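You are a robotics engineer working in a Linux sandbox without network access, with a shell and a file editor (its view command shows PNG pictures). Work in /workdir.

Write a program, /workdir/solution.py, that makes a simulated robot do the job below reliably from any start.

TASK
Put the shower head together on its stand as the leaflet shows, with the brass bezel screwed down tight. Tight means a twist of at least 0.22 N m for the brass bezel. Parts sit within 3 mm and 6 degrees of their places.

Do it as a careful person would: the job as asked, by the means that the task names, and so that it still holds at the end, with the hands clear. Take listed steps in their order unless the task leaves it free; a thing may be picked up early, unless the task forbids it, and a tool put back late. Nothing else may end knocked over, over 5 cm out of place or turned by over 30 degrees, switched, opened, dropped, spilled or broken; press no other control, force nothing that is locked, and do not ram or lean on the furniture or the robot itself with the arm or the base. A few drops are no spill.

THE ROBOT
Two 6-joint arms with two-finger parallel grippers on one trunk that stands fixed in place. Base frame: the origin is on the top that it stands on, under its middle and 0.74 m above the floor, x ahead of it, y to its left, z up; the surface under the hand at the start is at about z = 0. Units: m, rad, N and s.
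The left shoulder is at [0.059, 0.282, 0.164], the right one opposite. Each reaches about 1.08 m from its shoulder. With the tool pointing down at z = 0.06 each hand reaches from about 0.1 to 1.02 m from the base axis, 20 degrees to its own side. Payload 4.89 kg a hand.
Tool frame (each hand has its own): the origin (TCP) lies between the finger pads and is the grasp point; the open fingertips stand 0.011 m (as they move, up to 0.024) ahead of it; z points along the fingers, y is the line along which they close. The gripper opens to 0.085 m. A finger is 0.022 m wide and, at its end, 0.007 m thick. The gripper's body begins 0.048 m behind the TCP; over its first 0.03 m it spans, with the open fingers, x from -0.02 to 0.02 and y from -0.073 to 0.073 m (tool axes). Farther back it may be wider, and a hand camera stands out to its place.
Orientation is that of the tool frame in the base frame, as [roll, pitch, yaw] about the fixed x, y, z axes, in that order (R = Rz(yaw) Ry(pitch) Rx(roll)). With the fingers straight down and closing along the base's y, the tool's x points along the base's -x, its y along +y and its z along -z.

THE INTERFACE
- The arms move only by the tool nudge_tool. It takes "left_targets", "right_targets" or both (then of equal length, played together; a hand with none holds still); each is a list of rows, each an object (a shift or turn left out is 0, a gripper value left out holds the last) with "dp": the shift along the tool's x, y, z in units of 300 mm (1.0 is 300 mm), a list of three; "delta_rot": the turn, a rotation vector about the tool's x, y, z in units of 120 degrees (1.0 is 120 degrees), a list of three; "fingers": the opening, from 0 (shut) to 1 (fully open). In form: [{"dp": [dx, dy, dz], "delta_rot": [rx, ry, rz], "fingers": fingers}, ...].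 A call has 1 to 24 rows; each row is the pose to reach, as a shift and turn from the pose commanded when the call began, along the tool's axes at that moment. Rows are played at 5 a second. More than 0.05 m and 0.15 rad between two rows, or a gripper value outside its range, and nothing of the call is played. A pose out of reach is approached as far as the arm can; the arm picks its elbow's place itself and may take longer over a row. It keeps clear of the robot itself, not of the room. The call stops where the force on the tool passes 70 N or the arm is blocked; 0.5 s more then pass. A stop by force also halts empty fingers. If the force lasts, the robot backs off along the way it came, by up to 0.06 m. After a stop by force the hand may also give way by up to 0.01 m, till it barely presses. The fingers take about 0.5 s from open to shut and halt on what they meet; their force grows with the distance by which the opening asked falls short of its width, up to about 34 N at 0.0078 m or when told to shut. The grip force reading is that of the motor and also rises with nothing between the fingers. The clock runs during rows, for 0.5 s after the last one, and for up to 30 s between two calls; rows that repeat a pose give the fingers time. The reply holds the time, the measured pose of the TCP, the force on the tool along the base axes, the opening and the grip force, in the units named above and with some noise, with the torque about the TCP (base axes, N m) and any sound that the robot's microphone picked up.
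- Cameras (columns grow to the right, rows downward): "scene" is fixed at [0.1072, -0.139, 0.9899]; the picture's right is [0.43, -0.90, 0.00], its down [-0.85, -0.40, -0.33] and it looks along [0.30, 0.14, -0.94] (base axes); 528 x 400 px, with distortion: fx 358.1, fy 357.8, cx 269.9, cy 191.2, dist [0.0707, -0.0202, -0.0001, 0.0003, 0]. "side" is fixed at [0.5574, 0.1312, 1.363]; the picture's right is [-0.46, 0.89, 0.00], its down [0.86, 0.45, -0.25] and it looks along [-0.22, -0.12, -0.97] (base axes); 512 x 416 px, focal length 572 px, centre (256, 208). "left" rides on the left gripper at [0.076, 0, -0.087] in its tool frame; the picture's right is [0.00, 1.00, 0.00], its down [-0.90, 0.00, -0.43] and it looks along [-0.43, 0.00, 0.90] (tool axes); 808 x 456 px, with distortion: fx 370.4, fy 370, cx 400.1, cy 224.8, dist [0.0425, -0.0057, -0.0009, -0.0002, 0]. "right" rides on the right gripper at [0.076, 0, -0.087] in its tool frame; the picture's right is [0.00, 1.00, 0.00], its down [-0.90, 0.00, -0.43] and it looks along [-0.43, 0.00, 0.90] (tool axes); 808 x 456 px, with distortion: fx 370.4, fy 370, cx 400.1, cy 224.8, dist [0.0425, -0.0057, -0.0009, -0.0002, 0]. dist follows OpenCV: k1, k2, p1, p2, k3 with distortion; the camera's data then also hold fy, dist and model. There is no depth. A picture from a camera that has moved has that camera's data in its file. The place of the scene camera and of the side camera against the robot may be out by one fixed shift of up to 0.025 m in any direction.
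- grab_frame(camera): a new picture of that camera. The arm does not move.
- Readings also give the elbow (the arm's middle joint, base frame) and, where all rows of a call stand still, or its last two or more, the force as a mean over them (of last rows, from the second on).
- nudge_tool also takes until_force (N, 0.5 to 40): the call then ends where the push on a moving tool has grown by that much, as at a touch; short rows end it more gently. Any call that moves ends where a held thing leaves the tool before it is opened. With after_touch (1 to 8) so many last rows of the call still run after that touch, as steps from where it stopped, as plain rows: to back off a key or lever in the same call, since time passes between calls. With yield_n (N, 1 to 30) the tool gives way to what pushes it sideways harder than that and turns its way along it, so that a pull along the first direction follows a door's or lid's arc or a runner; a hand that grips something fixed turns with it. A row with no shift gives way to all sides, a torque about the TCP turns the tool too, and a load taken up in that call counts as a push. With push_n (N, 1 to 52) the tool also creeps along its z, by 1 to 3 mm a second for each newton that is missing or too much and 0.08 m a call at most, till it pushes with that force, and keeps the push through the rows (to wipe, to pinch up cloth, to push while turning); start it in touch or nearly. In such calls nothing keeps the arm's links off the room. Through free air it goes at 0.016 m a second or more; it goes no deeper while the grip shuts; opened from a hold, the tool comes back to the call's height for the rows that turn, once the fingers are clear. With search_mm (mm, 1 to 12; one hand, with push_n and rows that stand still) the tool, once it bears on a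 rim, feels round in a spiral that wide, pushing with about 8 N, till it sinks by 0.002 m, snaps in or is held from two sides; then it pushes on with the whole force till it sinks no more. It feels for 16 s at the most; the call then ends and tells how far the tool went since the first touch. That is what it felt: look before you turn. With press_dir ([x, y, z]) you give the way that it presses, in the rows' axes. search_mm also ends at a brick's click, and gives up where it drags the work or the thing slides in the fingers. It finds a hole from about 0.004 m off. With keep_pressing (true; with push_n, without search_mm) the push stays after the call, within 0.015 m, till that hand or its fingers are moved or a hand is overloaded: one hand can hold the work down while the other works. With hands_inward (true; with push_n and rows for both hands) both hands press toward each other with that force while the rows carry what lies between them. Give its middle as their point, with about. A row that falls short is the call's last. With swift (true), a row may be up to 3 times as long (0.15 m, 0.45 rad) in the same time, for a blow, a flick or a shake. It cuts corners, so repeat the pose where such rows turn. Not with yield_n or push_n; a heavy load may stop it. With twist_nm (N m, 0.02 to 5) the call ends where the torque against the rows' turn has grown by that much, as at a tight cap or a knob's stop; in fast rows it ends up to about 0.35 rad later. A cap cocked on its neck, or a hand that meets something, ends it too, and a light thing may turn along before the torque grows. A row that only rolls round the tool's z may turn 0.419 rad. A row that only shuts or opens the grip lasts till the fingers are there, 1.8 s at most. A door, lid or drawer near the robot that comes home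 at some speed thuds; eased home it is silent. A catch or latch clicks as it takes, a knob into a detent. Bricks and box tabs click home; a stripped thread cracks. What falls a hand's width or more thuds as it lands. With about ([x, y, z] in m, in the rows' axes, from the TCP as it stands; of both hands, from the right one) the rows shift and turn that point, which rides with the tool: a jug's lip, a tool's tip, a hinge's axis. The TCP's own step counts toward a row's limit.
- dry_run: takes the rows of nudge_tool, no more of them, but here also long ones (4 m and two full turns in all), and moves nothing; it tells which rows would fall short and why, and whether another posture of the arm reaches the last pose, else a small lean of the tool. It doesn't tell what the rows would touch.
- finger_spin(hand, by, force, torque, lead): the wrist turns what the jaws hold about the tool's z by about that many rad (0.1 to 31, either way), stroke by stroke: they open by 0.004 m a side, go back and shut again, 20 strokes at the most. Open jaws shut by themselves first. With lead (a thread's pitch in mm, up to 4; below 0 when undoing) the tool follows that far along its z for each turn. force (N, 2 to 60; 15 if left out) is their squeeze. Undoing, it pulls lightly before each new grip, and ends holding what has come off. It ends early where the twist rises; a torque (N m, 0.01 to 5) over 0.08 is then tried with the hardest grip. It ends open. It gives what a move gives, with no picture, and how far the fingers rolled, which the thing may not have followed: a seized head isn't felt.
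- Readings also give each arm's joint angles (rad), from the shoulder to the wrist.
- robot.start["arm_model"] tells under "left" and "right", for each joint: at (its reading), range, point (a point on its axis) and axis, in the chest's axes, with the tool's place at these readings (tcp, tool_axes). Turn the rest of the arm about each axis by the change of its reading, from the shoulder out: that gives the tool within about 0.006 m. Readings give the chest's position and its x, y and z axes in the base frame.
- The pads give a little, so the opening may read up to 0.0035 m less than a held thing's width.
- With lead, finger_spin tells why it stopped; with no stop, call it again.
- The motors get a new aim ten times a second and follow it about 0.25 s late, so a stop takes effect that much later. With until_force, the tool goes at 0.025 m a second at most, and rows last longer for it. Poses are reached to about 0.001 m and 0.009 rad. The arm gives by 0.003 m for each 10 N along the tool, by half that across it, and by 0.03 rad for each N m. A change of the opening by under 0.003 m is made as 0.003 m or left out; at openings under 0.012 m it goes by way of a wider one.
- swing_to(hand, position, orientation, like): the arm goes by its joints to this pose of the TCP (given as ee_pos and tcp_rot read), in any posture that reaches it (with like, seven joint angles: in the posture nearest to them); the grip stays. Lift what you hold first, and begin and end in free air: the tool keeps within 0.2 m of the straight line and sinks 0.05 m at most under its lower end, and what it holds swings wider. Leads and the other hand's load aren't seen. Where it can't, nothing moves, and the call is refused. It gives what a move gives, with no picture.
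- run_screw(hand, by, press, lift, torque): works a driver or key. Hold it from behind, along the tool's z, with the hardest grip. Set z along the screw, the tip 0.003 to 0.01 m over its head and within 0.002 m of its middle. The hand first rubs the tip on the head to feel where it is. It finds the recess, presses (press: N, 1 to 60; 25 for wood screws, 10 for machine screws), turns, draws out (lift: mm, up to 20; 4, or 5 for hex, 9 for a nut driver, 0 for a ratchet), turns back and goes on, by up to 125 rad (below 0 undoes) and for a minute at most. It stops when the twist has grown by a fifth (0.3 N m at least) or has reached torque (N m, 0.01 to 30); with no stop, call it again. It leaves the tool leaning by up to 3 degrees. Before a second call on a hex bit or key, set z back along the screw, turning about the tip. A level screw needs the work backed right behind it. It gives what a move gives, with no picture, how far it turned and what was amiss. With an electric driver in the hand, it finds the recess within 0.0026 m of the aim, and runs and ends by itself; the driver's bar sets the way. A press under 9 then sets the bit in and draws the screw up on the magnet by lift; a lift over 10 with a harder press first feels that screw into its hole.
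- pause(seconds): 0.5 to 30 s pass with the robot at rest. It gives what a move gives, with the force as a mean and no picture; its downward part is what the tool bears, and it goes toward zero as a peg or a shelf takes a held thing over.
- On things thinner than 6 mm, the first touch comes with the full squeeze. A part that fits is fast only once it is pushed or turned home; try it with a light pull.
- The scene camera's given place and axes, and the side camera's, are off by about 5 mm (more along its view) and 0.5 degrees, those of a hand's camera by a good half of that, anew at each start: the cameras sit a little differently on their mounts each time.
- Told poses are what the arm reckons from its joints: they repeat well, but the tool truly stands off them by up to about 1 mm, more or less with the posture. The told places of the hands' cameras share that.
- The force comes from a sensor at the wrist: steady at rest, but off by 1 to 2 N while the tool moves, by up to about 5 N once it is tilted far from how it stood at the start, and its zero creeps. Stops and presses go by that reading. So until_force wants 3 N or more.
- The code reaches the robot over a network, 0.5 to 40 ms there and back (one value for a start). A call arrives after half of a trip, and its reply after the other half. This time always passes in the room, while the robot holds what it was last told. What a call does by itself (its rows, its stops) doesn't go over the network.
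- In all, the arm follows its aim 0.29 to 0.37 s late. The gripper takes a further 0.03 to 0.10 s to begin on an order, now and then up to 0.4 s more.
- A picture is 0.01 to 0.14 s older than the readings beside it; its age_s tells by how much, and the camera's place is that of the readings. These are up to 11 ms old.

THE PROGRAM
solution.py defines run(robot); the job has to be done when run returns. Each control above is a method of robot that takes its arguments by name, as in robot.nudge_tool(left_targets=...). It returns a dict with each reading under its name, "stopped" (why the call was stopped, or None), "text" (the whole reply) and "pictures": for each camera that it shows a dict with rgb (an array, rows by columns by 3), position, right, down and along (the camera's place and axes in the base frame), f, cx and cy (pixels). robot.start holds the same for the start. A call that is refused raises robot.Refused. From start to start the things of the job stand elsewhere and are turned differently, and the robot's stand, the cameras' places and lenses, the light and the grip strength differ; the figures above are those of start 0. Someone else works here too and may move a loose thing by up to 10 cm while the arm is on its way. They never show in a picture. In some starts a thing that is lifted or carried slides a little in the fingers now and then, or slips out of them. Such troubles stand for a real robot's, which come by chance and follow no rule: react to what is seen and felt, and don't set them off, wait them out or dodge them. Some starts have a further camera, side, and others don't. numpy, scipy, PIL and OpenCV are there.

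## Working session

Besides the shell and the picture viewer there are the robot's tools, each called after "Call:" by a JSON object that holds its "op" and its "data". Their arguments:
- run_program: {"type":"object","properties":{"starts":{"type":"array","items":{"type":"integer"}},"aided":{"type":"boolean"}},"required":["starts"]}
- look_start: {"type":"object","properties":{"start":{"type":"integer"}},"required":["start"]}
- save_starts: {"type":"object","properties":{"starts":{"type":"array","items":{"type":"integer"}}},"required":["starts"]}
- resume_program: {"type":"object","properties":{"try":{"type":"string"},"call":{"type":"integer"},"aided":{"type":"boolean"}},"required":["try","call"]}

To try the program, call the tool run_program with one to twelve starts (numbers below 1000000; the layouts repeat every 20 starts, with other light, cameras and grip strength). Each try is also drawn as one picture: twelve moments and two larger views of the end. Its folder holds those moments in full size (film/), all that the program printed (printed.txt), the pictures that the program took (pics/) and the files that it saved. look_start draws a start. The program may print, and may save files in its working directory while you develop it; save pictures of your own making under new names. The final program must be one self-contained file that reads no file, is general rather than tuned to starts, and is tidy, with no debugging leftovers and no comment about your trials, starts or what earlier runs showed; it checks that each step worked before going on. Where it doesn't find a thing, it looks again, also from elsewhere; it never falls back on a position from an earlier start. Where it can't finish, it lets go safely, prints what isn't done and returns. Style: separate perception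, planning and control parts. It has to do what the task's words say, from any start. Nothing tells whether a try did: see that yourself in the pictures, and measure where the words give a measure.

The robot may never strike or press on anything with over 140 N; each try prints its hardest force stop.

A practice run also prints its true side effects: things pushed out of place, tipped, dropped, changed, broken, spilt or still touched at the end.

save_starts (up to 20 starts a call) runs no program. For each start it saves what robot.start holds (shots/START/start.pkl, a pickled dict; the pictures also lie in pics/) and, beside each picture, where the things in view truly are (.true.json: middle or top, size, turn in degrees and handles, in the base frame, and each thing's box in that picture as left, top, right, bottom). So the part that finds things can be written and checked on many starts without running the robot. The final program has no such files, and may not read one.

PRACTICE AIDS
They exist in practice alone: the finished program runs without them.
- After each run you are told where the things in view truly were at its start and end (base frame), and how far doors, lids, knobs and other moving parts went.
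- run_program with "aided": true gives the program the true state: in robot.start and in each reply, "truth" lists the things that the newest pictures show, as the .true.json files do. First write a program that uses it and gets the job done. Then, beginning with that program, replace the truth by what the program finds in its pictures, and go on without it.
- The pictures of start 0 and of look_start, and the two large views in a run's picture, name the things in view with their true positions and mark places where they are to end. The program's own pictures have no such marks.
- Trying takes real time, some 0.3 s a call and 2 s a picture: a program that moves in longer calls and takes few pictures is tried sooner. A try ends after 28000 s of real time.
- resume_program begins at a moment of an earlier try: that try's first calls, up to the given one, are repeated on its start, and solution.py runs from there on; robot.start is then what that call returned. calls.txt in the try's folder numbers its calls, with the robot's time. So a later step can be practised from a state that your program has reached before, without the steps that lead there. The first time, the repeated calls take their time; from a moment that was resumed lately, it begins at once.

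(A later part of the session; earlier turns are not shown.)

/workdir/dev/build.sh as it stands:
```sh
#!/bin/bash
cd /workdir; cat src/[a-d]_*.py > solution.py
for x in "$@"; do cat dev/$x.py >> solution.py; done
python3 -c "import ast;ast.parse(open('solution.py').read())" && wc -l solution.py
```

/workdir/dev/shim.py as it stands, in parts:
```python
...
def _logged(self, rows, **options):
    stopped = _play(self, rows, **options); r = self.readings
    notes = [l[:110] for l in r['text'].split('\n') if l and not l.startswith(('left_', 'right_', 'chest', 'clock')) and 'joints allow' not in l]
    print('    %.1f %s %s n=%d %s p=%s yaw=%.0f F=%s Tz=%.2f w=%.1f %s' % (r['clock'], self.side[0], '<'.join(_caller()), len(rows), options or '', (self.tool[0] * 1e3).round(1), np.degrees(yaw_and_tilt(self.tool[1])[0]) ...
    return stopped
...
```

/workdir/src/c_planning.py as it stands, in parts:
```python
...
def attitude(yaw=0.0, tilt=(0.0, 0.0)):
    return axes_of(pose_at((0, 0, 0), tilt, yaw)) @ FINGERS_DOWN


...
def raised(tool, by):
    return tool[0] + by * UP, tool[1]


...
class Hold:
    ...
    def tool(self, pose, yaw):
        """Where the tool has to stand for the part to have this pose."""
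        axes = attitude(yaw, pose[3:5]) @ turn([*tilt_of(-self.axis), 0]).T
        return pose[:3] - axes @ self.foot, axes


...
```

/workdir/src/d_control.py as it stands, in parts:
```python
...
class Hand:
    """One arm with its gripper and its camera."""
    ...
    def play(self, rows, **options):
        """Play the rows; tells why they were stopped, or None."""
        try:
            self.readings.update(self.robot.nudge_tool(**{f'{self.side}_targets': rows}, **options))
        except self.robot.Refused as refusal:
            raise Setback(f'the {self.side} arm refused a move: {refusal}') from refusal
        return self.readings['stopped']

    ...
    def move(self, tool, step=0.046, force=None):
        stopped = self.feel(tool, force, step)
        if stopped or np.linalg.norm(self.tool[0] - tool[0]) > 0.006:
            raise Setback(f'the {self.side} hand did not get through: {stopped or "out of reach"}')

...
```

Call:
{"op": "run_program", "data": {"starts": [140,151,158], "aided": true}}

```text
start 140: the program ran to its end; ended at 277 s after 234 calls; force stops 0; side effects: none; picture: runs/029_start140/film.png
truly, at the start (base frame, m): filter screen middle [0.386, 0.235, 0.019], turned 125.0 degrees; swirl insert middle [0.469, 0.013, 0.018], turned -111.0 degrees; nozzle plate middle [0.386, 0.151, 0.018], turned 136.0 degrees; sealing ring middle [0.315, -0.24, 0.021], turned -90.0 degrees; brass bezel middle [0.459, -0.13, 0.018], turned -89.0 degrees; shower head leaflet middle [0.657, -0.076, 0.133], turned -95.0 degrees; shower head shell middle [0.335, -0.035, 0.062], turned -90.0 degrees; shower head board middle [0.37, -0.035, 0.011], turned -90.0 degrees
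truly, at the end (base frame, m): filter screen middle [0.335, -0.035, 0.105], turned 125.0 degrees; swirl insert middle [0.335, -0.035, 0.108], turned -111.0 degrees; nozzle plate middle [0.335, -0.035, 0.118], turned 137.0 degrees; sealing ring middle [0.336, -0.036, 0.104], turned -90.0 degrees; brass bezel middle [0.335, -0.035, 0.113], turned -87.0 degrees
 r grip<regrip<screw_down n=1  p=[335.8 -35.1 131.3] yaw=-127 F=[ 0.2 -0.5  0.3] Tz=0.02 w=68.7 
    253.8 r roll<regrip<screw_down n=14  p=[336.4 -36.  130.5] yaw=-158 F=[ 0.  -0.8  0.1] Tz=0.01 w=68.7 
    254.7 r feel<move<settle n=1  p=[336.1 -35.7 131.6] yaw=-159 F=[ 0.3 -1.1  0.6] Tz=0.01 w=68.7 
  look v041_regrip right t=255 real=476
    255.8 r grip<regrip<screw_down n=1  p=[336.  -35.2 131.8] yaw=-159 F=[ 0.7 -0.6  0.4] Tz=0.01 w=59.5 
    257.2 r roll<screw_down<put_on n=4 {'push_n': 4, 'twist_nm': 0.3} p=[335.9 -35.5 131.3] yaw=129 F=[-0.3 -0.9  2.1] Tz=0.05 w=59.5 
    262.9 r roll<screw_down<put_on n=24 {'twist_nm': 0.22} p=[335.6 -35.4 130.8] yaw=89 F=[0.7 0.  0.8] Tz=-0.09 w=59.5 ['stopped in row 24 (right hand): the torque grew by the amount asked; the commanded pose is now the measured on']
    263.7 r roll<screw_down<put_on n=1  p=[335.6 -35.3 130.8] yaw=89 F=[ 0.2 -0.8  0.2] Tz=0.32 w=59.5 
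    264.6 r roll<screw_down<put_on n=1  p=[335.6 -35.3 130.8] yaw=88 F=[ 0.8 -0.7  0.7] Tz=0.30 w=59.2 
    265.4 r roll<screw_down<put_on n=1  p=[335.6 -35.3 130.8] yaw=87 F=[ 0.6 -0.9  0.6] Tz=0.28 w=59.2 
    266.2 r roll<screw_down<put_on n=1  p=[335.6 -35.2 130.8] yaw=86 F=[ 0.5 -0.5  0.8] Tz=0.19 w=59.2 
    267.1 r roll<screw_down<put_on n=1  p=[335.6 -35.2 130.8] yaw=85 F=[ 0.5 -0.4  0.8] Tz=0.17 w=58.8 
    267.9 r roll<screw_down<put_on n=1  p=[335.6 -35.2 130.8] yaw=84 F=[ 0.4 -0.4  0.7] Tz=0.17 w=58.8 
    268.7 r roll<screw_down<put_on n=1  p=[335.6 -35.1 130.9] yaw=82 F=[ 0.3 -0.2  0.6] Tz=0.15 w=58.8 
    269.6 r roll<screw_down<put_on n=1  p=[335.6 -35.1 130.9] yaw=82 F=[ 0.1 -0.1  0.5] Tz=0.28 w=58.5 
bezel: 3.04 turns, 0.15 N m
    270.6 r grip<screw_down<put_on n=1  p=[335.6 -35.1 130.9] yaw=81 F=[-0.3 -0.2  0.8] Tz=0.01 w=70.0 
    272.0 r feel<shift<inspect n=4  p=[335.4 -35.5 165.7] yaw=81 F=[ 0.5 -0.8 -0.1] Tz=-0.01 w=70.0 
    273.1 r grip<inspect<put_on n=1  p=[335.5 -35.5 165.7] yaw=81 F=[ 0.5 -0.8 -0.2] Tz=0.00 w=85.3 
    273.9 r feel<move<travel n=1  p=[336.2 -36.  175.1] yaw=81 F=[ 0.5 -0.5  0. ] Tz=-0.01 w=85.3 
  look v042_inspect right t=274 real=580
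  measure inspect brass bezel q=0.90 [ 0.3359 -0.0362  0.1066] tilt [-0.8  0.1] vs guess [-0.3 -0.7  0.6] truth [([0.335, -0.035, 0.113], [0.106, 0.121], 0)]
   seen Sighting(pose=array([ 0.3359, -0.0362,  0.1066, -0.0135,  0.002 ,  0.    ]), quality=0.9028426010905886)
    277.0 r feel<move<travel n=11  p=[ 274.1 -329.4  520.1] yaw=-0 F=[ 0.5 -0.2 -0.2] Tz=-0.01 w=85.3

start 151: the program ran to its end; ended at 218 s after 210 calls; force stops 0; side effects: none; picture: runs/029_start151/film.png
truly, at the start (base frame, m): filter screen middle [0.121, -0.03, 0.019], turned 146.0 degrees; swirl insert middle [0.356, -0.22, 0.018], turned 18.0 degrees; nozzle plate middle [0.289, 0.121, 0.018], turned -168.0 degrees; sealing ring middle [0.215, -0.29, 0.021], turned -90.0 degrees; brass bezel middle [0.34, -0.3, 0.018], turned -90.0 degrees; shower head leaflet middle [0.553, -0.064, 0.133], turned -85.0 degrees
truly, at the end (base frame, m): filter screen middle [0.235, -0.085, 0.105], turned 146.0 degrees; swirl insert middle [0.234, -0.085, 0.108], turned 17.0 degrees; nozzle plate middle [0.234, -0.085, 0.119], turned -168.0 degrees; sealing ring middle [0.213, -0.292, 0.021], turned -92.0 degrees; brass bezel middle [0.34, -0.3, 0.018], turned -90.0 degrees
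take<put_on n=1  p=[ 247.1 -269.6   84.9] yaw=-60 F=[-0.1  0.1 -3.8] Tz=0.01 w=11.2 ['head pan, tilt: [-0.112, 1.11]']
  measure pinch_ring holder of the ring q=0.96 [ 0.2152 -0.2893  0.0095] tilt [0. 0.] vs guess [ 1.3  2.4 -0.1] truth []
    200.3 r feel<move<pinch_ring n=3  p=[ 251.7 -267.9   40.3] yaw=-60 F=[-0.1  0.3 -3.8] Tz=0.04 w=11.2 ['head pan, tilt: [-0.112, 1.11]']
    201.1 r feel<move<settle n=1  p=[ 251.7 -267.9   40.3] yaw=-60 F=[-0.5  0.1 -3.6] Tz=0.04 w=11.2 ['head pan, tilt: [-0.112, 1.11]']
    201.9 r feel<move<settle n=1  p=[ 251.6 -269.1   40.1] yaw=-60 F=[-0.4  0.3 -3.8] Tz=0.05 w=11.2 ['head pan, tilt: [-0.112, 1.11]']
    202.7 r feel<move<settle n=1  p=[ 251.8 -268.1   41.4] yaw=-60 F=[-0.1  0.2 -4. ] Tz=0.03 w=11.2 ['head pan, tilt: [-0.112, 1.11]']
    203.5 r feel<move<settle n=1  p=[ 251.7 -268.1   40.3] yaw=-60 F=[-0.4 -0.3 -4. ] Tz=0.00 w=11.2 ['head pan, tilt: [-0.112, 1.11]']
    205.5 r feel<shift<pinch_ring n=14 {'until_force': 3} p=[ 251.8 -268.2   37.4] yaw=-60 F=[-0.3 -0.1 -2.6] Tz=0.02 w=11.2 ['head pan, tilt: [-0.112, 1.11]', 'stopped in row 7 (right hand): the force on the tool changed by as much as was asked; the commanded pose now l']
    206.7 r feel<shift<pinch_ring n=3  p=[ 253.1 -266.9   37.3] yaw=-60 F=[-0.3  0.4 -3.9] Tz=0.04 w=11.2 ['head pan, tilt: [-0.112, 1.11]']
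    208.4 r feel<shift<pinch_ring n=10 {'until_force': 3} p=[ 253.2 -267.    37.3] yaw=-60 F=[-0.3  0.  -3.8] Tz=0.04 w=11.2 ['head pan, tilt: [-0.112, 1.11]', 'stopped in row 6 (right hand): the force on the tool changed by as much as was asked; the commanded pose now l']
    209.8 r feel<shift<pinch_ring n=4  p=[ 251.4 -268.8   39.4] yaw=-60 F=[-0.2 -0.1 -3.6] Tz=-0.01 w=11.2 ['head pan, tilt: [-0.112, 1.11]']
    210.8 r grip<pinch_ring<take n=1  p=[ 251.9 -268.6   39.9] yaw=-60 F=[ 0.5  0.7 -1.3] Tz=0.03 w=0.0 ['head pan, tilt: [-0.112, 1.11]']
sealing ring: the fingers stand at 0.0 mm, so they do not hold it
    211.8 r grip<recover<run n=1  p=[ 251.1 -268.3   38.9] yaw=-60 F=[-0.1  0.  -4.1] Tz=0.01 w=7.9 ['head pan, tilt: [-0.112, 1.11]']
    213.2 r feel<move<rise n=4  p=[ 250.9 -268.7  181.2] yaw=-60 F=[-0.3  0.7 -4.4] Tz=0.05 w=7.9 ['head pan, tilt: [-0.112, 1.11]']
    214.5 r grip<recover<run n=1  p=[ 251.  -268.6  180.9] yaw=-60 F=[-0.2  0.5 -4.3] Tz=0.04 w=85.1 ['head pan, tilt: [-0.112, 1.11]']
    217.5 r feel<move<travel n=12  p=[ 275.4 -331.2  519.8] yaw=0 F=[-0.3  0.7 -0.8] Tz=-0.01 w=85.1 ['head pan, tilt: [-0.112, 1.11]']

start 158: the program ran to its end; ended at 71 s after 61 calls; force stops 0; side effects: none; picture: runs/029_start158/film.png
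truly, at the start (base frame, m): filter screen middle [0.306, 0.357, 0.015], turned -168.0 degrees; swirl insert middle [0.506, -0.098, 0.018], turned 59.0 degrees; nozzle plate middle [0.474, 0.164, 0.018], turned 69.0 degrees; sealing ring middle [0.315, -0.14, 0.021], turned -90.0 degrees; brass bezel middle [0.493, 0.006, 0.018], turned 74.0 degrees; shower head leaflet middle [0.669, 0.088, 0.133], turned -88.0 degrees; shower head shell middle [0.335, 0.065, 0.062], turned -90.0 degrees; shower head board middle [0.37, 0.065, 0.011], turned -90.0 degrees
truly, at the end (base frame, m): filter screen middle [0.36, 0.418, 0.009], turned -178.0 degrees; swirl insert middle [0.506, -0.098, 0.018], turned 59.0 degrees; nozzle plate middle [0.474, 0.164, 0.018], turned 69.0 degrees; sealing ring middle [0.315, -0.14, 0.021], turned -90.0 degrees; brass bezel middle [0.493, 0.006, 0.018], turned 74.0 degrees
2 
    45.9 l feel<move<travel n=2  p=[307.6 356.   90. ] yaw=-0 F=[-0.2 -0.1  0.3] Tz=0.00 w=85.2 
  look v011_take left t=46 real=52
  measure take filter screen q=0.50 [0.3143 0.379  0.0217] tilt [-11.8  13.8] vs guess [ 7.3 22.7 11.7] truth [([0.331, 0.389, 0.009], [0.0, 0.017], 0)]
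filter screen: it is no longer where it was seen
    47.2 l feel<move<rise n=2  p=[306.2 356.2 179.3] yaw=-0 F=[-0.1 -0.3 -0.5] Tz=-0.02 w=85.2 
    49.5 l feel<move<travel n=8  p=[275.7 331.7 520.6] yaw=-0 F=[ 0.2  0.2 -0.1] Tz=0.00 w=85.2 
  look v012_overview left t=50 real=55
  look v013_overview right t=40 real=56
    54.1 l feel<move<travel n=8  p=[356.9 415.8 179.7] yaw=-0 F=[0.1 0.1 0.1] Tz=0.01 w=85.2 
    55.2 l feel<move<travel n=2  p=[358.3 417.4  89.9] yaw=0 F=[-0.3 -0.7  0.1] Tz=0.01 w=85.2 
  look v014_take left t=55 real=63
  measure take filter screen q=0.94 [ 0.3606  0.4171 -0.001 ] tilt [ 0.1 -0.7] vs guess [  2.3   0.6 -11. ] truth [([0.36, 0.418, 0.009], [0.0, 0.017], 0)]
    56.5 l feel<move<travel n=1  p=[360.6 416.6  78.5] yaw=-0 F=[-0.5  0.3  0.2] Tz=0.00 w=85.2 
  look v015_take left t=56 real=65
  measure take filter screen q=0.93 [ 0.3606  0.4169 -0.0008] tilt [-0.  -0.7] vs guess [ 0.  -0.2  0.2] truth [([0.36, 0.418, 0.009], [0.0, 0.017], 0)]
filter screen: it is no longer where it was seen
    58.0 l feel<move<rise n=3  p=[360.6 416.6 179.6] yaw=0 F=[-0.2 -0.1 -0.4] Tz=-0.02 w=85.2 
    60.2 l feel<move<travel n=8  p=[276.2 328.9 519.9] yaw=0 F=[-0.2  0.4  0. ] Tz=0.00 w=85.2 
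  look v016_overview left t=60 real=69
  look v017_overview right t=40 real=70
    64.8 l feel<move<travel n=8  p=[356.3 415.6 179.2] yaw=0 F=[-0.5 -0.4  0.2] Tz=0.01 w=85.2 
    65.9 l feel<move<travel n=2  p=[358.9 417.   90.5] yaw=0 F=[ 0.   0.6 -0.5] Tz=0.01 w=85.2 
  look v018_take left t=66 real=77
  measure take filter screen q=0.94 [ 0.3606  0.4171 -0.0008] tilt [ 0.  -0.6] vs guess [  2.4   1.  -10.8] truth [([0.36, 0.418, 0.009], [0.0, 0.017], 0)]
    67.0 l feel<move<travel n=1  p=[360.3 417.2  78.7] yaw=0 F=[-0.1 -0.2 -0.1] Tz=0.00 w=85.2 
  look v019_take left t=67 real=79
  measure take filter screen q=0.94 [ 0.3608  0.4172 -0.0008] tilt [ 0.  -0.6] vs guess [0.2 0.  0. ] truth [([0.36, 0.418, 0.009], [0.0, 0.017], 0)]
filter screen: it is no longer where it was seen
    68.4 l feel<move<rise n=3  p=[359.6 416.6 179.3] yaw=-0 F=[ 0.3  0.2 -1. ] Tz=-0.01 w=85.2 
    70.7 l feel<move<travel n=8  p=[275.9 328.  519.8] yaw=-0 F=[ 0.5  0.5 -0.3] Tz=0.01 w=85.2
```

```bash
cd /workdir; sed -i "s/'chest', 'clock'/'chest', 'clock', 'head'/" dev/shim.py; grep -v "^    " runs/029_start140/printed.txt | cut -c1-210 | grep -v "look v"; echo; grep -E "pinch_ring|lower|let_go" runs/029_start140/printed.txt | cut -c1-150 | tail -42; echo;  grep -v "^    " runs/029_start151/printed.txt | cut -c1-210 | grep -v "look v"
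```

```text
  measure take filter screen q=0.96 [0.3863 0.2357 0.0094] tilt [-0.3 -0.4] vs guess [-2.1 -1.7 -0.6] truth [([0.386, 0.235, 0.019], [0.01, 0.027], 0)]
  measure carry filter screen q=0.72 [ 0.3341 -0.0331  0.149 ] tilt [ 0.1 -0.5] vs guess [0.2 1.1 0.1] truth [([0.334, -0.034, 0.158], [0.15, 0.167], 0)]
filter screen: foot at 0.0955
  measure inspect filter screen q=0.59 [ 0.3346 -0.0351  0.0955] tilt [-4.6 -1.1] vs guess [-0.1 -1.2 -0.5] truth [([0.334, -0.035, 0.105], [0.096, 0.113], 0)]
   seen Sighting(pose=array([ 0.3346, -0.0351,  0.0955, -0.0811, -0.0196,  0.    ]), quality=0.5854692275255149)
  measure take swirl insert q=0.84 [0.469  0.0138 0.0099] tilt [0.  0.1] vs guess [-3.   1.4 -0.1] truth [([0.469, 0.013, 0.018], [0.01, 0.026], 0)]
  measure carry swirl insert q=0.63 [ 0.3341 -0.0319  0.1492] tilt [-0.2 -0. ] vs guess [-0.1  1.2  0.3] truth [([0.334, -0.033, 0.157], [0.149, 0.165], 0)]
swirl insert: foot at 0.1004
  measure inspect swirl insert q=0.67 [ 0.3357 -0.0345  0.0989] tilt [-1.8 -0.7] vs guess [ 1.1 -0.6 -0.8] truth [([0.335, -0.035, 0.108], [0.1, 0.116], 0)]
   seen Sighting(pose=array([ 0.3357, -0.0345,  0.0989, -0.0318, -0.0124,  0.    ]), quality=0.674406835270275)
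  measure take nozzle plate q=0.83 [0.3862 0.1518 0.01  ] tilt [-0.1 -0.3] vs guess [-4.4  0.7 -0. ] truth [([0.386, 0.151, 0.018], [0.01, 0.025], 0)]
  measure carry nozzle plate q=0.69 [ 0.3349 -0.0337  0.1499] tilt [ 0.2 -0.4] vs guess [0.  0.5 0.1] truth [([0.335, -0.035, 0.157], [0.15, 0.165], 0)]
nozzle plate: foot at 0.1109
  measure inspect nozzle plate q=0.73 [ 0.3348 -0.0339  0.1108] tilt [ 0.1 -0.3] vs guess [ 0.2  0.  -0.2] truth [([0.335, -0.035, 0.119], [0.111, 0.126], 0)]
   seen Sighting(pose=array([ 0.3348, -0.0339,  0.1108,  0.0014, -0.0045,  0.    ]), quality=0.7255156121651206)
  measure take sealing ring q=1.00 [ 0.3166 -0.2403  0.0193] tilt [0.1 0. ] vs guess [2.  3.9 0.3] truth [([0.315, -0.24, 0.021], [0.019, 0.023], 0)]
  measure pinch_ring holder of the ring q=0.98 [ 0.3165 -0.2406  0.0105] tilt [0. 0.] vs guess [-0.1 -0.4  0.2] truth []
  measure carry sealing ring q=0.90 [ 0.3369 -0.0365  0.1524] tilt [2.9 5.1] vs guess [ 0.1 -1.3  2.1] truth [([0.336, -0.036, 0.154], [0.149, 0.159], 5)]
sealing ring: foot at 0.1236
  measure inspect sealing ring q=0.94 [ 0.3367 -0.0364  0.1029] tilt [ 2.2 -2.6] vs guess [ 0.5 -0.9  0.9] truth [([0.335, -0.036, 0.104], [0.102, 0.106], 0)]
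   seen Sighting(pose=array([ 0.3367, -0.0364,  0.1029,  0.0376, -0.0446,  0.    ]), quality=0.9410594151674397)
  measure take brass bezel q=0.98 [ 0.4604 -0.1306  0.0099] tilt [-0.1 -0.2] vs guess [-0.6  0.8 -0.1] truth [([0.459, -0.13, 0.018], [0.01, 0.025], 0)]
  measure carry brass bezel q=0.94 [ 0.3352 -0.0354  0.1488] tilt [0.2 0.2] vs guess [-0.3 -0.5 -0.1] truth [([0.334, -0.035, 0.156], [0.148, 0.164], 0)]
brass bezel: foot at 0.1123
bezel: 3.04 turns, 0.15 N m
  measure inspect brass bezel q=0.90 [ 0.3359 -0.0362  0.1066] tilt [-0.8  0.1] vs guess [-0.3 -0.7  0.6] truth [([0.335, -0.035, 0.113], [0.106, 0.121], 0)]
   seen Sighting(pose=array([ 0.3359, -0.0362,  0.1066, -0.0135,  0.002 ,  0.    ]), quality=0.9028426010905886)

    57.3 l feel<move<lower n=3  p=[335.2 -34.4 154.2] yaw=0 F=[-0.4 -0.1  0.4] Tz=-0.02 w=11.9 
  look v013_lower left t=61 real=76
    64.4 l feel<shift<lower n=15 {'until_force': 4} p=[335.2 -34.7 127.4] yaw=0 F=[-0.2 -0.3  0.6] Tz=-0.01 w=11.9 ['stopped in row 15 (left hand): th
    65.2 l feel<shift<let_go n=1  p=[335.1 -34.7 128.3] yaw=0 F=[-0.2 -0.4  0.7] Tz=-0.01 w=11.9 
    66.9 l grip<let_go<put_on n=1  p=[335.  -35.1 128.7] yaw=0 F=[-1.2 -2.2  1.2] Tz=-0.05 w=18.0 
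    91.2 l feel<move<lower n=3  p=[335.5 -34.7 155.8] yaw=-15 F=[-1.   0.8  0.3] Tz=-0.02 w=20.1 
  look v019_lower left t=98 real=138
    101.3 l feel<shift<lower n=14 {'until_force': 4} p=[335.4 -35.3 134.1] yaw=-15 F=[-0.7  0.1  1.4] Tz=-0.02 w=20.1 ['stopped in row 14 (left hand):
    102.2 l feel<shift<let_go n=1  p=[335.4 -35.4 134.8] yaw=-15 F=[-0.4 -0.3 -0.2] Tz=-0.02 w=20.1 
    103.2 l grip<let_go<put_on n=1  p=[335.3 -35.4 134.9] yaw=-15 F=[-1.1  0.   0.1] Tz=-0.04 w=25.8 
    126.2 l feel<move<lower n=3  p=[335.7 -34.3 152. ] yaw=0 F=[-1.   0.2  0.1] Tz=-0.02 w=42.2 
  look v025_lower left t=133 real=197
    135.2 l feel<shift<lower n=8 {'until_force': 4} p=[335.9 -34.8 140.7] yaw=-0 F=[-0.6  0.2  0.8] Tz=0.02 w=42.2 ['stopped in row 8 (left hand): the
    136.0 l feel<shift<let_go n=1  p=[336.  -34.6 141.9] yaw=-0 F=[-0.4 -0.2  0.3] Tz=-0.01 w=42.2 
    137.0 l grip<let_go<put_on n=1  p=[336.  -34.6 141.9] yaw=-0 F=[-0.5  0.1  0.4] Tz=-0.01 w=48.3 
  measure pinch_ring holder of the ring q=0.98 [ 0.3165 -0.2406  0.0105] tilt [0. 0.] vs guess [-0.1 -0.4  0.2] truth []
    151.0 r feel<move<pinch_ring n=3  p=[ 327.1 -280.5   41.5] yaw=15 F=[-0.9 -2.4  0.5] Tz=-0.11 w=10.9 
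    159.2 r feel<shift<pinch_ring n=14 {'until_force': 3} p=[ 327.3 -281.1   36.6] yaw=15 F=[-0.1 -3.2  1.5] Tz=-0.04 w=10.9 ['stopped in row 14 (righ
    160.4 r feel<shift<pinch_ring n=3  p=[ 328.3 -283.9   36.3] yaw=15 F=[-0.5 -2.3  0.3] Tz=-0.07 w=10.9 
    162.2 r feel<shift<pinch_ring n=11 {'until_force': 3} p=[ 328.  -282.8   35.8] yaw=15 F=[-0.2 -2.4  0.9] Tz=-0.06 w=10.9 ['stopped in row 6 (right
    163.7 r feel<shift<pinch_ring n=4  p=[ 327.5 -280.9   37.3] yaw=15 F=[-0.2 -2.7  0.1] Tz=-0.07 w=10.9 
    164.7 r grip<pinch_ring<take n=1  p=[ 327.7 -280.9   38.2] yaw=15 F=[-0.3 -3.2 -0.1] Tz=-0.09 w=5.4 
    170.8 r feel<move<lower n=2  p=[345.3 -73.2 152.1] yaw=15 F=[-0.1 -2.4  0.7] Tz=0.01 w=5.4 
  look v031_lower right t=172 real=274
    174.6 r feel<shift<lower n=24 {'until_force': 3} p=[344.1 -72.1 143.3] yaw=15 F=[-0.5 -2.6  1.1] Tz=-0.05 w=5.4 ['stopped in row 12 (right hand): 
    175.4 r feel<shift<let_go n=1  p=[344.  -72.4 144.1] yaw=15 F=[-0.5 -2.6  0.5] Tz=-0.06 w=5.4 
    176.4 r grip<let_go<put_on n=1  p=[344.  -72.4 144. ] yaw=15 F=[-0.4 -2.6  0.7] Tz=-0.05 w=12.9 
    199.8 r feel<move<lower n=2  p=[337.6 -35.5 157.5] yaw=0 F=[ 0.2 -0.6 -0.2] Tz=0.03 w=59.2 
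  look v037_lower right t=201 real=333
    203.7 r feel<shift<lower n=13 {'until_force': 4} p=[336.7 -35.  136.4] yaw=-0 F=[ 0.  -0.8  1. ] Tz=0.03 w=59.2 ['stopped in row 13 (right hand): 
    204.6 r feel<shift<let_go n=1  p=[336.7 -35.  136.4] yaw=-0 F=[ 0.5 -0.2 -1.8] Tz=0.03 w=59.2 
    205.6 r grip<let_go<put_on n=1  p=[336.7 -35.  137.5] yaw=-0 F=[-0.2 -0.7  0.6] Tz=0.04 w=65.6 

  measure take filter screen q=0.84 [ 0.121  -0.0303  0.0094] tilt [ 0.3 -0.9] vs guess [-1.4 -0.6 -0.6] truth [([0.121, -0.03, 0.019], [0.01, 0.027], 0)]
  measure carry filter screen q=0.72 [ 0.2355 -0.0873  0.1494] tilt [ 0.1 -0.5] vs guess [ 0.7 -1.3 -0.1] truth [([0.235, -0.087, 0.159], [0.15, 0.167], 0)]
filter screen: foot at 0.0953
  measure inspect filter screen q=0.64 [ 0.2346 -0.085   0.0954] tilt [ 0.8 -0.6] vs guess [-0.3  0.4 -0.6] truth [([0.235, -0.085, 0.105], [0.096, 0.113], 0)]
   seen Sighting(pose=array([ 0.2346, -0.085 ,  0.0954,  0.0136, -0.0108,  0.    ]), quality=0.6402012925136623)
  measure take swirl insert q=0.92 [ 0.3568 -0.219   0.0096] tilt [-0.2 -0.4] vs guess [ 2.5 -0.4 -0.4] truth [([0.356, -0.22, 0.018], [0.01, 0.026], 0)]
  measure carry swirl insert q=0.72 [ 0.2348 -0.0833  0.1498] tilt [-0.1 -0.2] vs guess [-0.2  1.   0.6] truth [([0.234, -0.084, 0.158], [0.15, 0.166], 0)]
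swirl insert: foot at 0.1001
  measure inspect swirl insert q=0.88 [ 0.2374 -0.0835  0.0979] tilt [ 0.8 -6.6] vs guess [ 1.8  0.5 -1.8] truth [([0.234, -0.085, 0.108], [0.1, 0.116], 0)]
   seen Sighting(pose=array([ 0.2374, -0.0835,  0.0979,  0.0138, -0.116 ,  0.    ]), quality=0.8843480729409269)
  measure take nozzle plate q=0.85 [0.2891 0.1206 0.0093] tilt [-0.2 -0.4] vs guess [-2.8 -1.  -0.7] truth [([0.289, 0.121, 0.018], [0.01, 0.025], 0)]
  measure carry nozzle plate q=0.69 [ 0.2345 -0.0863  0.1495] tilt [-0.2 -0.7] vs guess [ 0.5 -0.5 -0.1] truth [([0.234, -0.086, 0.158], [0.15, 0.165], 0)]
nozzle plate: foot at 0.1104
  measure inspect nozzle plate q=0.72 [ 0.2345 -0.0857  0.1101] tilt [-0.2 -0.8] vs guess [-0.3 -0.3 -0.9] truth [([0.234, -0.085, 0.119], [0.111, 0.126], 0)]
   seen Sighting(pose=array([ 0.2345, -0.0857,  0.1101, -0.003 , -0.0138,  0.    ]), quality=0.7205633700717312)
  measure take sealing ring q=1.00 [ 0.2153 -0.2891  0.0183] tilt [-0.7  0.2] vs guess [-1.9  1.2 -0.7] truth [([0.215, -0.29, 0.021], [0.019, 0.023], 0)]
  measure pinch_ring holder of the ring q=0.98 [ 0.2154 -0.2888  0.0096] tilt [0. 0.] vs guess [0.1 0.3 0.3] truth []
sealing ring: the fingers stand at 0.0 mm, so they do not hold it
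  measure take sealing ring q=0.99 [ 0.2126 -0.2891  0.0188] tilt [-0.4 -0.4] vs guess [-1.6  4.2 -0.2] truth [([0.212, -0.29, 0.021], [0.019, 0.023], 0)]
  measure pinch_ring holder of the ring q=0.96 [ 0.2153 -0.2893  0.0097] tilt [0. 0.] vs guess [ 2.7 -0.2 -0. ] truth []
sealing ring: the fingers stand at 0.0 mm, so they do not hold it
  measure take sealing ring q=1.00 [ 0.2139 -0.2917  0.0186] tilt [-0.3 -0.1] vs guess [ 3.  -0.9 -0.4] truth [([0.214, -0.293, 0.021], [0.019, 0.023], 0)]
  measure pinch_ring holder of the ring q=0.96 [ 0.2152 -0.2893  0.0095] tilt [0. 0.] vs guess [ 1.3  2.4 -0.1] truth []
sealing ring: the fingers stand at 0.0 mm, so they do not hold it
```

```bash
cd /workdir; grep -E "pinch_ring" runs/029_start151/printed.txt | cut -c1-130 ; grep -E "pinch_ring|settle" runs/029_start140/printed.txt | cut -c1-130 | sed -n '1,10p;26,46p'; grep -v "^ *$" runs/017_start8/printed.txt | cut -c1-200 | head -30
```

```text
  measure pinch_ring holder of the ring q=0.98 [ 0.2154 -0.2888  0.0096] tilt [0. 0.] vs guess [0.1 0.3 0.3] truth []
    144.4 r feel<move<pinch_ring n=3  p=[ 251.9 -267.4   40.2] yaw=-60 F=[-0.3 -0.3 -3.9] Tz=-0.01 w=10.8 ['head pan, tilt: [-0.11
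    152.9 r feel<shift<pinch_ring n=14 {'until_force': 3} p=[ 252.2 -267.3   37.1] yaw=-60 F=[ 0.4 -0.2 -3.3] Tz=-0.04 w=11.2 ['he
    154.1 r feel<shift<pinch_ring n=3  p=[ 253.3 -266.4   37.3] yaw=-60 F=[-0.3  0.4 -3.9] Tz=0.03 w=11.2 ['head pan, tilt: [-0.11
    155.7 r feel<shift<pinch_ring n=10 {'until_force': 3} p=[ 253.6 -266.2   37.2] yaw=-60 F=[ 0.   0.1 -3.2] Tz=-0.01 w=11.2 ['he
    157.1 r feel<shift<pinch_ring n=4  p=[ 251.2 -268.2   39.5] yaw=-60 F=[-0.3  0.  -4.3] Tz=0.00 w=10.8 ['head pan, tilt: [-0.11
    158.1 r grip<pinch_ring<take n=1  p=[ 251.6 -267.6   40.4] yaw=-60 F=[ 0.6  0.8 -0.4] Tz=-0.01 w=0.0 ['head pan, tilt: [-0.112
  measure pinch_ring holder of the ring q=0.96 [ 0.2153 -0.2893  0.0097] tilt [0. 0.] vs guess [ 2.7 -0.2 -0. ] truth []
    172.2 r feel<move<pinch_ring n=3  p=[ 235.5 -253.2   41. ] yaw=-30 F=[-0.1 -0.5 -2.7] Tz=0.01 w=10.8 ['head pan, tilt: [-0.112
    181.0 r feel<shift<pinch_ring n=14 {'until_force': 3} p=[ 236.9 -253.    37.3] yaw=-30 F=[-0.1  0.1 -2.1] Tz=0.02 w=11.2 ['hea
    182.2 r feel<shift<pinch_ring n=3  p=[ 237.4 -250.7   37.4] yaw=-30 F=[ 0.1 -0.5 -2.5] Tz=-0.02 w=11.2 ['head pan, tilt: [-0.1
    183.8 r feel<shift<pinch_ring n=10 {'until_force': 3} p=[ 237.5 -250.9   37.4] yaw=-30 F=[ 0.  -0.6 -2.4] Tz=-0.01 w=11.2 ['he
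    185.2 r feel<shift<pinch_ring n=4  p=[ 236.2 -252.5   39.5] yaw=-30 F=[ 0.  -0.2 -3.1] Tz=-0.02 w=10.8 ['head pan, tilt: [-0.1
    186.2 r grip<pinch_ring<take n=1  p=[ 236.5 -252.5   40. ] yaw=-30 F=[-0.3  1.5 -1.3] Tz=-0.02 w=0.0 ['head pan, tilt: [-0.112
  measure pinch_ring holder of the ring q=0.96 [ 0.2152 -0.2893  0.0095] tilt [0. 0.] vs guess [ 1.3  2.4 -0.1] truth []
    200.3 r feel<move<pinch_ring n=3  p=[ 251.7 -267.9   40.3] yaw=-60 F=[-0.1  0.3 -3.8] Tz=0.04 w=11.2 ['head pan, tilt: [-0.112
    205.5 r feel<shift<pinch_ring n=14 {'until_force': 3} p=[ 251.8 -268.2   37.4] yaw=-60 F=[-0.3 -0.1 -2.6] Tz=0.02 w=11.2 ['hea
    206.7 r feel<shift<pinch_ring n=3  p=[ 253.1 -266.9   37.3] yaw=-60 F=[-0.3  0.4 -3.9] Tz=0.04 w=11.2 ['head pan, tilt: [-0.11
    208.4 r feel<shift<pinch_ring n=10 {'until_force': 3} p=[ 253.2 -267.    37.3] yaw=-60 F=[-0.3  0.  -3.8] Tz=0.04 w=11.2 ['hea
    209.8 r feel<shift<pinch_ring n=4  p=[ 251.4 -268.8   39.4] yaw=-60 F=[-0.2 -0.1 -3.6] Tz=-0.01 w=11.2 ['head pan, tilt: [-0.1
    210.8 r grip<pinch_ring<take n=1  p=[ 251.9 -268.6   39.9] yaw=-60 F=[ 0.5  0.7 -1.3] Tz=0.03 w=0.0 ['head pan, tilt: [-0.112,
    58.2 l feel<move<settle n=1  p=[335.4 -34.4 154.3] yaw=0 F=[0.  0.2 0.2] Tz=-0.03 w=11.9 
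    59.0 l feel<move<settle n=1  p=[335.2 -35.7 153. ] yaw=0 F=[-0.1  0.1 -0.1] Tz=-0.03 w=11.9 
    59.8 l feel<move<settle n=1  p=[335.5 -35.1 154.2] yaw=-0 F=[-0.2 -0.1  0. ] Tz=-0.02 w=11.9 
    60.7 l feel<move<settle n=1  p=[335.3 -34.8 153.9] yaw=0 F=[-0.3 -0.2 -0.1] Tz=-0.04 w=11.9 
    92.0 l feel<move<settle n=1  p=[335.2 -36.1 155.8] yaw=-15 F=[-0.7  0.5 -0.1] Tz=-0.03 w=20.1 
    92.9 l feel<move<settle n=1  p=[335.5 -35.  155.9] yaw=-15 F=[-0.8  0.3  0.3] Tz=-0.02 w=20.1 
    93.7 l feel<move<settle n=1  p=[335.6 -35.1 155.9] yaw=-15 F=[-0.7 -0.3  0. ] Tz=-0.02 w=20.1 
    94.5 l feel<move<settle n=1  p=[334.  -35.5 155.6] yaw=-15 F=[0.1 0.  0.2] Tz=0.00 w=20.1 
    95.4 l feel<move<settle n=1  p=[335.7 -35.3 155.7] yaw=-15 F=[-0.8  0.2 -0.1] Tz=-0.04 w=20.1 
    96.2 l feel<move<settle n=1  p=[335.7 -35.3 155.6] yaw=-15 F=[-0.7 -0.1 -0.3] Tz=-0.03 w=20.1 
    154.3 r feel<move<settle n=1  p=[ 327.4 -280.5   41.5] yaw=15 F=[ 0.  -2.5  0.7] Tz=-0.04 w=10.9 
    155.1 r feel<move<settle n=1  p=[ 327.  -281.3   41.3] yaw=15 F=[ 0.3 -2.3  0.3] Tz=0.00 w=10.9 
    156.0 r feel<move<settle n=1  p=[ 327.2 -281.3   41.2] yaw=15 F=[-0.7 -2.4  0.3] Tz=-0.09 w=10.9 
    159.2 r feel<shift<pinch_ring n=14 {'until_force': 3} p=[ 327.3 -281.1   36.6] yaw=15 F=[-0.1 -3.2  1.5] Tz=-0.04 w=10.9 ['sto
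    160.4 r feel<shift<pinch_ring n=3  p=[ 328.3 -283.9   36.3] yaw=15 F=[-0.5 -2.3  0.3] Tz=-0.07 w=10.9 
    162.2 r feel<shift<pinch_ring n=11 {'until_force': 3} p=[ 328.  -282.8   35.8] yaw=15 F=[-0.2 -2.4  0.9] Tz=-0.06 w=10.9 ['sto
    163.7 r feel<shift<pinch_ring n=4  p=[ 327.5 -280.9   37.3] yaw=15 F=[-0.2 -2.7  0.1] Tz=-0.07 w=10.9 
    164.7 r grip<pinch_ring<take n=1  p=[ 327.7 -280.9   38.2] yaw=15 F=[-0.3 -3.2 -0.1] Tz=-0.09 w=5.4 
    171.7 r feel<move<settle n=1  p=[344.4 -72.6 152.1] yaw=15 F=[-0.1 -2.8  0.2] Tz=0.00 w=5.4 
    200.6 r feel<move<settle n=1  p=[336.8 -34.8 157.2] yaw=-0 F=[ 0.3 -0.3  0. ] Tz=0.02 w=59.2 
    209.7 r feel<move<settle n=1  p=[336.3 -35.7 137.2] yaw=-161 F=[ 0.4 -0.5  0.7] Tz=0.02 w=69.7 
    210.5 r feel<move<settle n=1  p=[335.5 -35.3 137.2] yaw=-161 F=[ 0.3 -0.6  0.7] Tz=0.01 w=69.7 
    211.3 r feel<move<settle n=1  p=[336.8 -35.  136. ] yaw=-161 F=[-0.1 -0.5  0.5] Tz=0.02 w=69.7 
    212.2 r feel<move<settle n=1  p=[336.4 -35.7 136.9] yaw=-161 F=[ 0.1 -0.3  0. ] Tz=0.02 w=69.7 
    213.0 r feel<move<settle n=1  p=[336.3 -35.7 136.9] yaw=-161 F=[ 0.1 -0.4  0. ] Tz=0.01 w=69.7 
    223.7 r feel<move<settle n=1  p=[335.6 -35.3 135. ] yaw=-167 F=[ 0.5 -0.5  0.4] Tz=0.00 w=69.4 
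    224.5 r feel<move<settle n=1  p=[336.6 -35.8 135.1] yaw=-167 F=[ 0.3 -0.6  0.6] Tz=0.01 w=69.4 
    225.3 r feel<move<settle n=1  p=[336.7 -35.7 135.1] yaw=-167 F=[ 0.  -0.7  0.7] Tz=0.03 w=69.4 
    226.2 r feel<move<settle n=1  p=[335.7 -35.1 134.9] yaw=-167 F=[ 0.1 -0.7  0.1] Tz=0.02 w=69.4 
    227.0 r feel<move<settle n=1  p=[335.8 -35.1 134.9] yaw=-167 F=[ 0.4 -0.9 -0.3] Tz=0.02 w=69.4 
    227.8 r feel<move<settle n=1  p=[336.4 -35.5 134.9] yaw=-167 F=[ 0.2 -0.8  0.5] Tz=0.01 w=69.4 
at p [ 0.3152 -0.2819  0.0357] F [ 0.3 -1.1  0.7] open 0.0109 0.2 [('nozzle', [0.334, -0.035, 0.119], 0, [0.111, 0.126]), ('sealin', [0.315, -0.24, 0.021], 0, [0.019, 0.023])] : the force on the tool 
[-0.7809 -1.4042  0.2492  1.5873]
drawn p [ 0.315  -0.284   0.0354] F [ 0.6 -1.1  0.3] open 0.0104 0.1 [('nozzle', [0.334, -0.035, 0.119], 0, [0.111, 0.126]), ('sealin', [0.315, -0.242, 0.021], 1, [0.018, 0.024])] 
[ 1.3191 -1.7042  2.0887  0.5308]
deep p [ 0.3151 -0.284   0.0352] F [ 1.1 -0.9  0.7] open 0.0104 0.0 [('nozzle', [0.334, -0.035, 0.119], 0, [0.111, 0.126]), ('sealin', [0.315, -0.242, 0.021], 2, [0.018, 0.024])]  the force on the too
[ 1.3191 -1.9042  2.2118  0.6884]
back p [ 0.3146 -0.2815  0.0373] F [ 0.6 -1.6  0.2] open 0.0104 0.0 [('nozzle', [0.334, -0.035, 0.119], 0, [0.111, 0.126]), ('sealin', [0.315, -0.242, 0.021], 0, [0.019, 0.023])] 
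[-1.1809  0.1958 -1.0511  0.5727]
grip p [ 0.3146 -0.2816  0.0373] F [ 0.2 -1.7  0.9] open 0.0053 28.4 [('nozzle', [0.334, -0.035, 0.119], 0, [0.111, 0.126]), ('sealin', [0.315, -0.242, 0.021], 1, [0.019, 0.023])] 
up p [ 0.3147 -0.2812  0.0432] F [ 0.3 -1.8 -0.5] open 0.0053 28.7 [('nozzle', [0.334, -0.035, 0.119], 0, [0.111, 0.126]), ('sealin', [0.315, -0.242, 0.027], 1, [0.024, 0.029])] 
up p [ 0.3146 -0.2813  0.0623] F [ 0.7 -1.2 -0.2] open 0.0053 28.6 [('nozzle', [0.334, -0.035, 0.119], 0, [0.111, 0.126]), ('sealin', [0.315, -0.242, 0.045], 1, [0.043, 0.048])] 
high p [ 0.3147 -0.2813  0.0622] F [ 0.8 -1.3  0. ] open 0.0053 28.6 [('nozzle', [0.334, -0.035, 0.119], 0, [0.111, 0.126]), ('sealin', [0.315, -0.242, 0.045], 1, [0.043, 0.048])] 
over p [ 0.3344 -0.0744  0.1525] F [ 0.3 -1.4  0.1] open 0.0053 28.6 [('nozzle', [0.334, -0.035, 0.119], 0, [0.111, 0.126]), ('sealin', [0.335, -0.035, 0.136], 2, [0.133, 0.139])] 
touch p [ 0.3343 -0.0744  0.1406] F [ 0.6 -1.6  0.7] open 0.0053 28.8 [('nozzle', [0.334, -0.035, 0.118], 0, [0.111, 0.126]), ('sealin', [0.335, -0.035, 0.124], 2, [0.121, 0.127])] : the force on the 
back p [ 0.3342 -0.0744  0.1415] F [ 0.7 -1.   0.6] open 0.0053 28.1 [('nozzle', [0.334, -0.035, 0.119], 0, [0.111, 0.126]), ('sealin', [0.335, -0.034, 0.125], 2, [0.122, 0.128])] 
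open p [ 0.3342 -0.0745  0.1415] F [ 0.6 -1.   0.6] open 0.0128 0.1 [('nozzle', [0.334, -0.035, 0.119], 0, [0.111, 0.126]), ('sealin', [0.335, -0.036, 0.104], 0, [0.102, 0.106])] 
up p [ 0.3347 -0.0745  0.1714] F [ 0.8 -1.3 -0.1] open 0.0128 0.0 [('nozzle', [0.334, -0.035, 0.119], 0, [0.111, 0.126]), ('sealin', [0.335, -0.036, 0.104], 0, [0.102, 0.106])] 
look p [ 0.3345 -0.0343  0.1802] F [ 0.2 -0.2  0.4] open 0.0128 0.1 [('nozzle', [0.334, -0.035, 0.119], 0, [0.111, 0.126]), ('sealin', [0.335, -0.036, 0.104], 0, [0.102, 0.106])] 
```

```bash
cd /workdir; cat > dev/x1.py <<'E'

np.set_printoptions(precision=1, suppress=True, linewidth=220)
def run(robot):
    H=Hand(robot,'right'); H.move(raised(H.tool,0.1)); H.move((np.array([0.33,-0.03,0.25]),attitude()))
    p0,R0=H.tool; cmd=np.zeros(3); rng=np.random.default_rng(0)
    def go(ds):
        nonlocal cmd
        H.play([{'dp':(np.array(d)*1e-3@R0/0.3).tolist()} for d in ds]); cmd=cmd+ds[-1]; return (H.tool[0]-p0)*1e3-cmd
    for ax in range(3):
        e=np.eye(3)[ax]; L=[]
        for s in [0.2]*15+[-0.2]*15: L.append(go([s*e]))
        print('steps',ax); print(np.array(L).T)
    for name,f in(('plain3',lambda d:[d]),('slow',lambda d:[d*k/8 for k in range(1,9)]),('hold',lambda d:[d]*6),
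                  ('dither',lambda d:[d+a*np.array([1,1,1]) for a in(3,3,-2,-2,1.2,1.2,-.7,-.7,0,0)]),
                  ('fromabove',lambda d:[d+np.array([3,3,6])]*2+[d+np.array([1.5,1.5,3]),d,d])):
        L=[]
        for k in range(14):
            d=rng.normal(0,2,3)-cmd; L.append(go(f(d)))
        print(name,np.mean(L,0),np.std(L,0).round(2).tolist()); print(np.array(L).T)
E
dev/build.sh x1
```

```text
959 solution.py
```

Call:
{"op": "run_program", "data": {"starts": [140], "aided": true}}

```text
start 140: the program ran to its end; ended at 207 s after 162 calls; force stops 0; side effects: none; picture: runs/030_start140/film.png
truly, at the start (base frame, m): filter screen middle [0.386, 0.235, 0.019], turned 125.0 degrees; swirl insert middle [0.469, 0.013, 0.018], turned -111.0 degrees; nozzle plate middle [0.386, 0.151, 0.018], turned 136.0 degrees; sealing ring middle [0.315, -0.24, 0.021], turned -90.0 degrees; brass bezel middle [0.459, -0.13, 0.018], turned -89.0 degrees; shower head leaflet middle [0.657, -0.076, 0.133], turned -95.0 degrees; shower head shell middle [0.335, -0.035, 0.062], turned -90.0 degrees; shower head board middle [0.37, -0.035, 0.011], turned -90.0 degrees
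truly, at the end (base frame, m): filter screen middle [0.386, 0.235, 0.019], turned 125.0 degrees; swirl insert middle [0.469, 0.013, 0.018], turned -111.0 degrees; nozzle plate middle [0.386, 0.151, 0.018], turned 136.0 degrees; sealing ring middle [0.315, -0.24, 0.021], turned -90.0 degrees; brass bezel middle [0.459, -0.13, 0.018], turned -89.0 degrees; shower head shell middle [0.335, -0.035, 0.062], turned -90.0 degrees; shower head board middle [0.37, -0.035, 0.011], turned -90.0 degrees; shower head leaflet middle [0.657, -0.076, 0.133], turned -95.0 degrees
 -0.3 -0.3  0.6  0.6  0.   0.   0.   0.   0.   0.   0.7  0.7  0.7 -0.2 -0.2 -0.2  0.2  0.2  0.2  0.2  0.2  0.2]
 [ 0.5  0.8  0.7  0.7  0.7  0.7  0.7  0.5  0.5  0.5  0.8  0.7  0.6  0.5  0.5  0.5  0.5  0.6  0.3  0.3  0.3  0.2  0.3  0.3  0.3  0.3  0.3  0.3  0.3  0.3]]
steps 1
[[ 0.7  0.7  0.7  0.7  0.7  1.1  1.1  1.1  1.1  1.1  0.2  0.8  0.8  0.8  0.8  0.8  0.8  0.8  0.8  0.8  0.2  0.2  1.2  1.2  1.1  1.1  0.6  0.6  0.5  0.5]
 [ 0.4  0.2 -0.  -0.2 -0.4  0.4  0.1 -0.1 -0.3 -0.5 -0.3  0.5  0.3  0.1 -0.1  0.1  0.3  0.5  0.7  0.9  0.2  0.4  0.1  0.3  0.5  0.7 -0.2  0.   0.2  0.4]
 [ 0.4  0.4  0.4  0.4  0.4  0.2  0.1  0.1  0.1  0.1  0.2  0.2  0.1  0.1  0.1  0.1  0.2  0.1  0.2  0.1  0.2  0.2  0.1  0.1  0.1  0.1  0.1  0.1  0.1  0.1]]
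steps 2
[[ 0.5  0.5  0.5  0.5  0.5  0.6  0.6  0.6  0.6  0.6  0.5  0.5  0.5  0.5  0.5  0.5  0.5  0.5  0.5  0.5  0.5  0.7  0.7  0.7  0.7  0.7  0.5  0.5  0.5  0.5]
 [ 0.4  0.8  0.8  0.8  0.8  0.6  0.6  0.6  0.6  0.6  0.5  0.5  0.5  0.5  0.5  0.5  0.5  0.5  0.5  0.5  0.5  0.6  0.6  0.6  0.6  0.6  0.6  0.6  0.6  0.6]
 [ 0.1  0.6  0.4  0.2  0.   0.9  0.7  0.5  0.3  0.1  0.6  0.4  0.2  0.  -0.2  0.   0.2  0.4  0.6  0.8  1.   0.1  0.3  0.5  0.7  0.9  0.2  0.4  0.6  0.8]]
plain3 [0.9 0.2 0.5] [0.31, 0.27, 0.27]
[[ 1.2  0.7  1.   0.5  1.   1.1  0.4  0.9  1.4  0.5  1.2  0.8  1.3  0.6]
 [ 0.4  0.3 -0.2  0.1  0.2  0.4 -0.3  0.5  0.4  0.2  0.6  0.2 -0.2  0.4]
 [ 0.5  0.9  0.2  0.5  0.9 -0.1  0.5  0.7  0.7  0.7  0.2  0.3  0.4  0.8]]
slow [1.  0.2 0.6] [0.31, 0.32, 0.37]
[[ 0.6  1.3  0.6  1.3  0.6  1.3  0.9  0.7  1.1  1.5  1.2  0.6  1.1  1.1]
 [ 0.1  0.2 -0.2  0.   0.8  0.7 -0.1 -0.1 -0.3  0.5  0.5  0.1  0.3  0.3]
 [ 0.2  0.2  1.1  1.1  0.2  0.2  0.9  0.6  0.6  1.1  0.4  0.7  1.   0.2]]
hold [0.9 0.2 0.6] [0.27, 0.32, 0.2]
[[ 0.9  0.9  0.4  1.2  0.9  0.8  0.9  1.3  1.   0.3  1.   1.   1.   1.3]
 [-0.2 -0.1 -0.   0.6 -0.2  0.5 -0.2  0.3  0.5  0.2  0.5  0.  -0.3  0.6]
 [ 0.7  0.8  0.3  0.3  0.5  0.8  0.8  0.3  0.5  0.7  0.5  0.6  0.8  0.6]]
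dither [1.  0.1 0.3] [0.38, 0.36, 0.23]
[[ 1.   1.4  0.6  1.7  0.8  0.9  1.2  0.5  0.6  0.9  0.7  1.7  1.1  0.6]
 [-0.2  0.5  0.1  0.3 -0.3  0.7 -0.4 -0.3  0.2  0.7  0.5  0.1 -0.1 -0.1]
 [ 0.1  0.1 -0.1  0.5  0.6  0.4  0.5  0.3  0.3 -0.   0.4  0.2  0.7  0.6]]
fromabove [1.2 0.  0.6] [0.31, 0.27, 0.25]
[[ 0.9  0.9  1.2  1.4  1.5  1.2  1.2  1.6  0.7  0.6  1.4  1.4  0.8  1.2]
 [ 0.4 -0.1  0.2 -0.3 -0.2  0.4 -0.4  0.1 -0.4 -0.   0.1  0.4  0.3  0.1]
 [ 0.3  0.8  0.1  0.6  0.4  0.5  0.5  0.6  1.2  0.7  0.6  0.8  0.8  0.8]]
```

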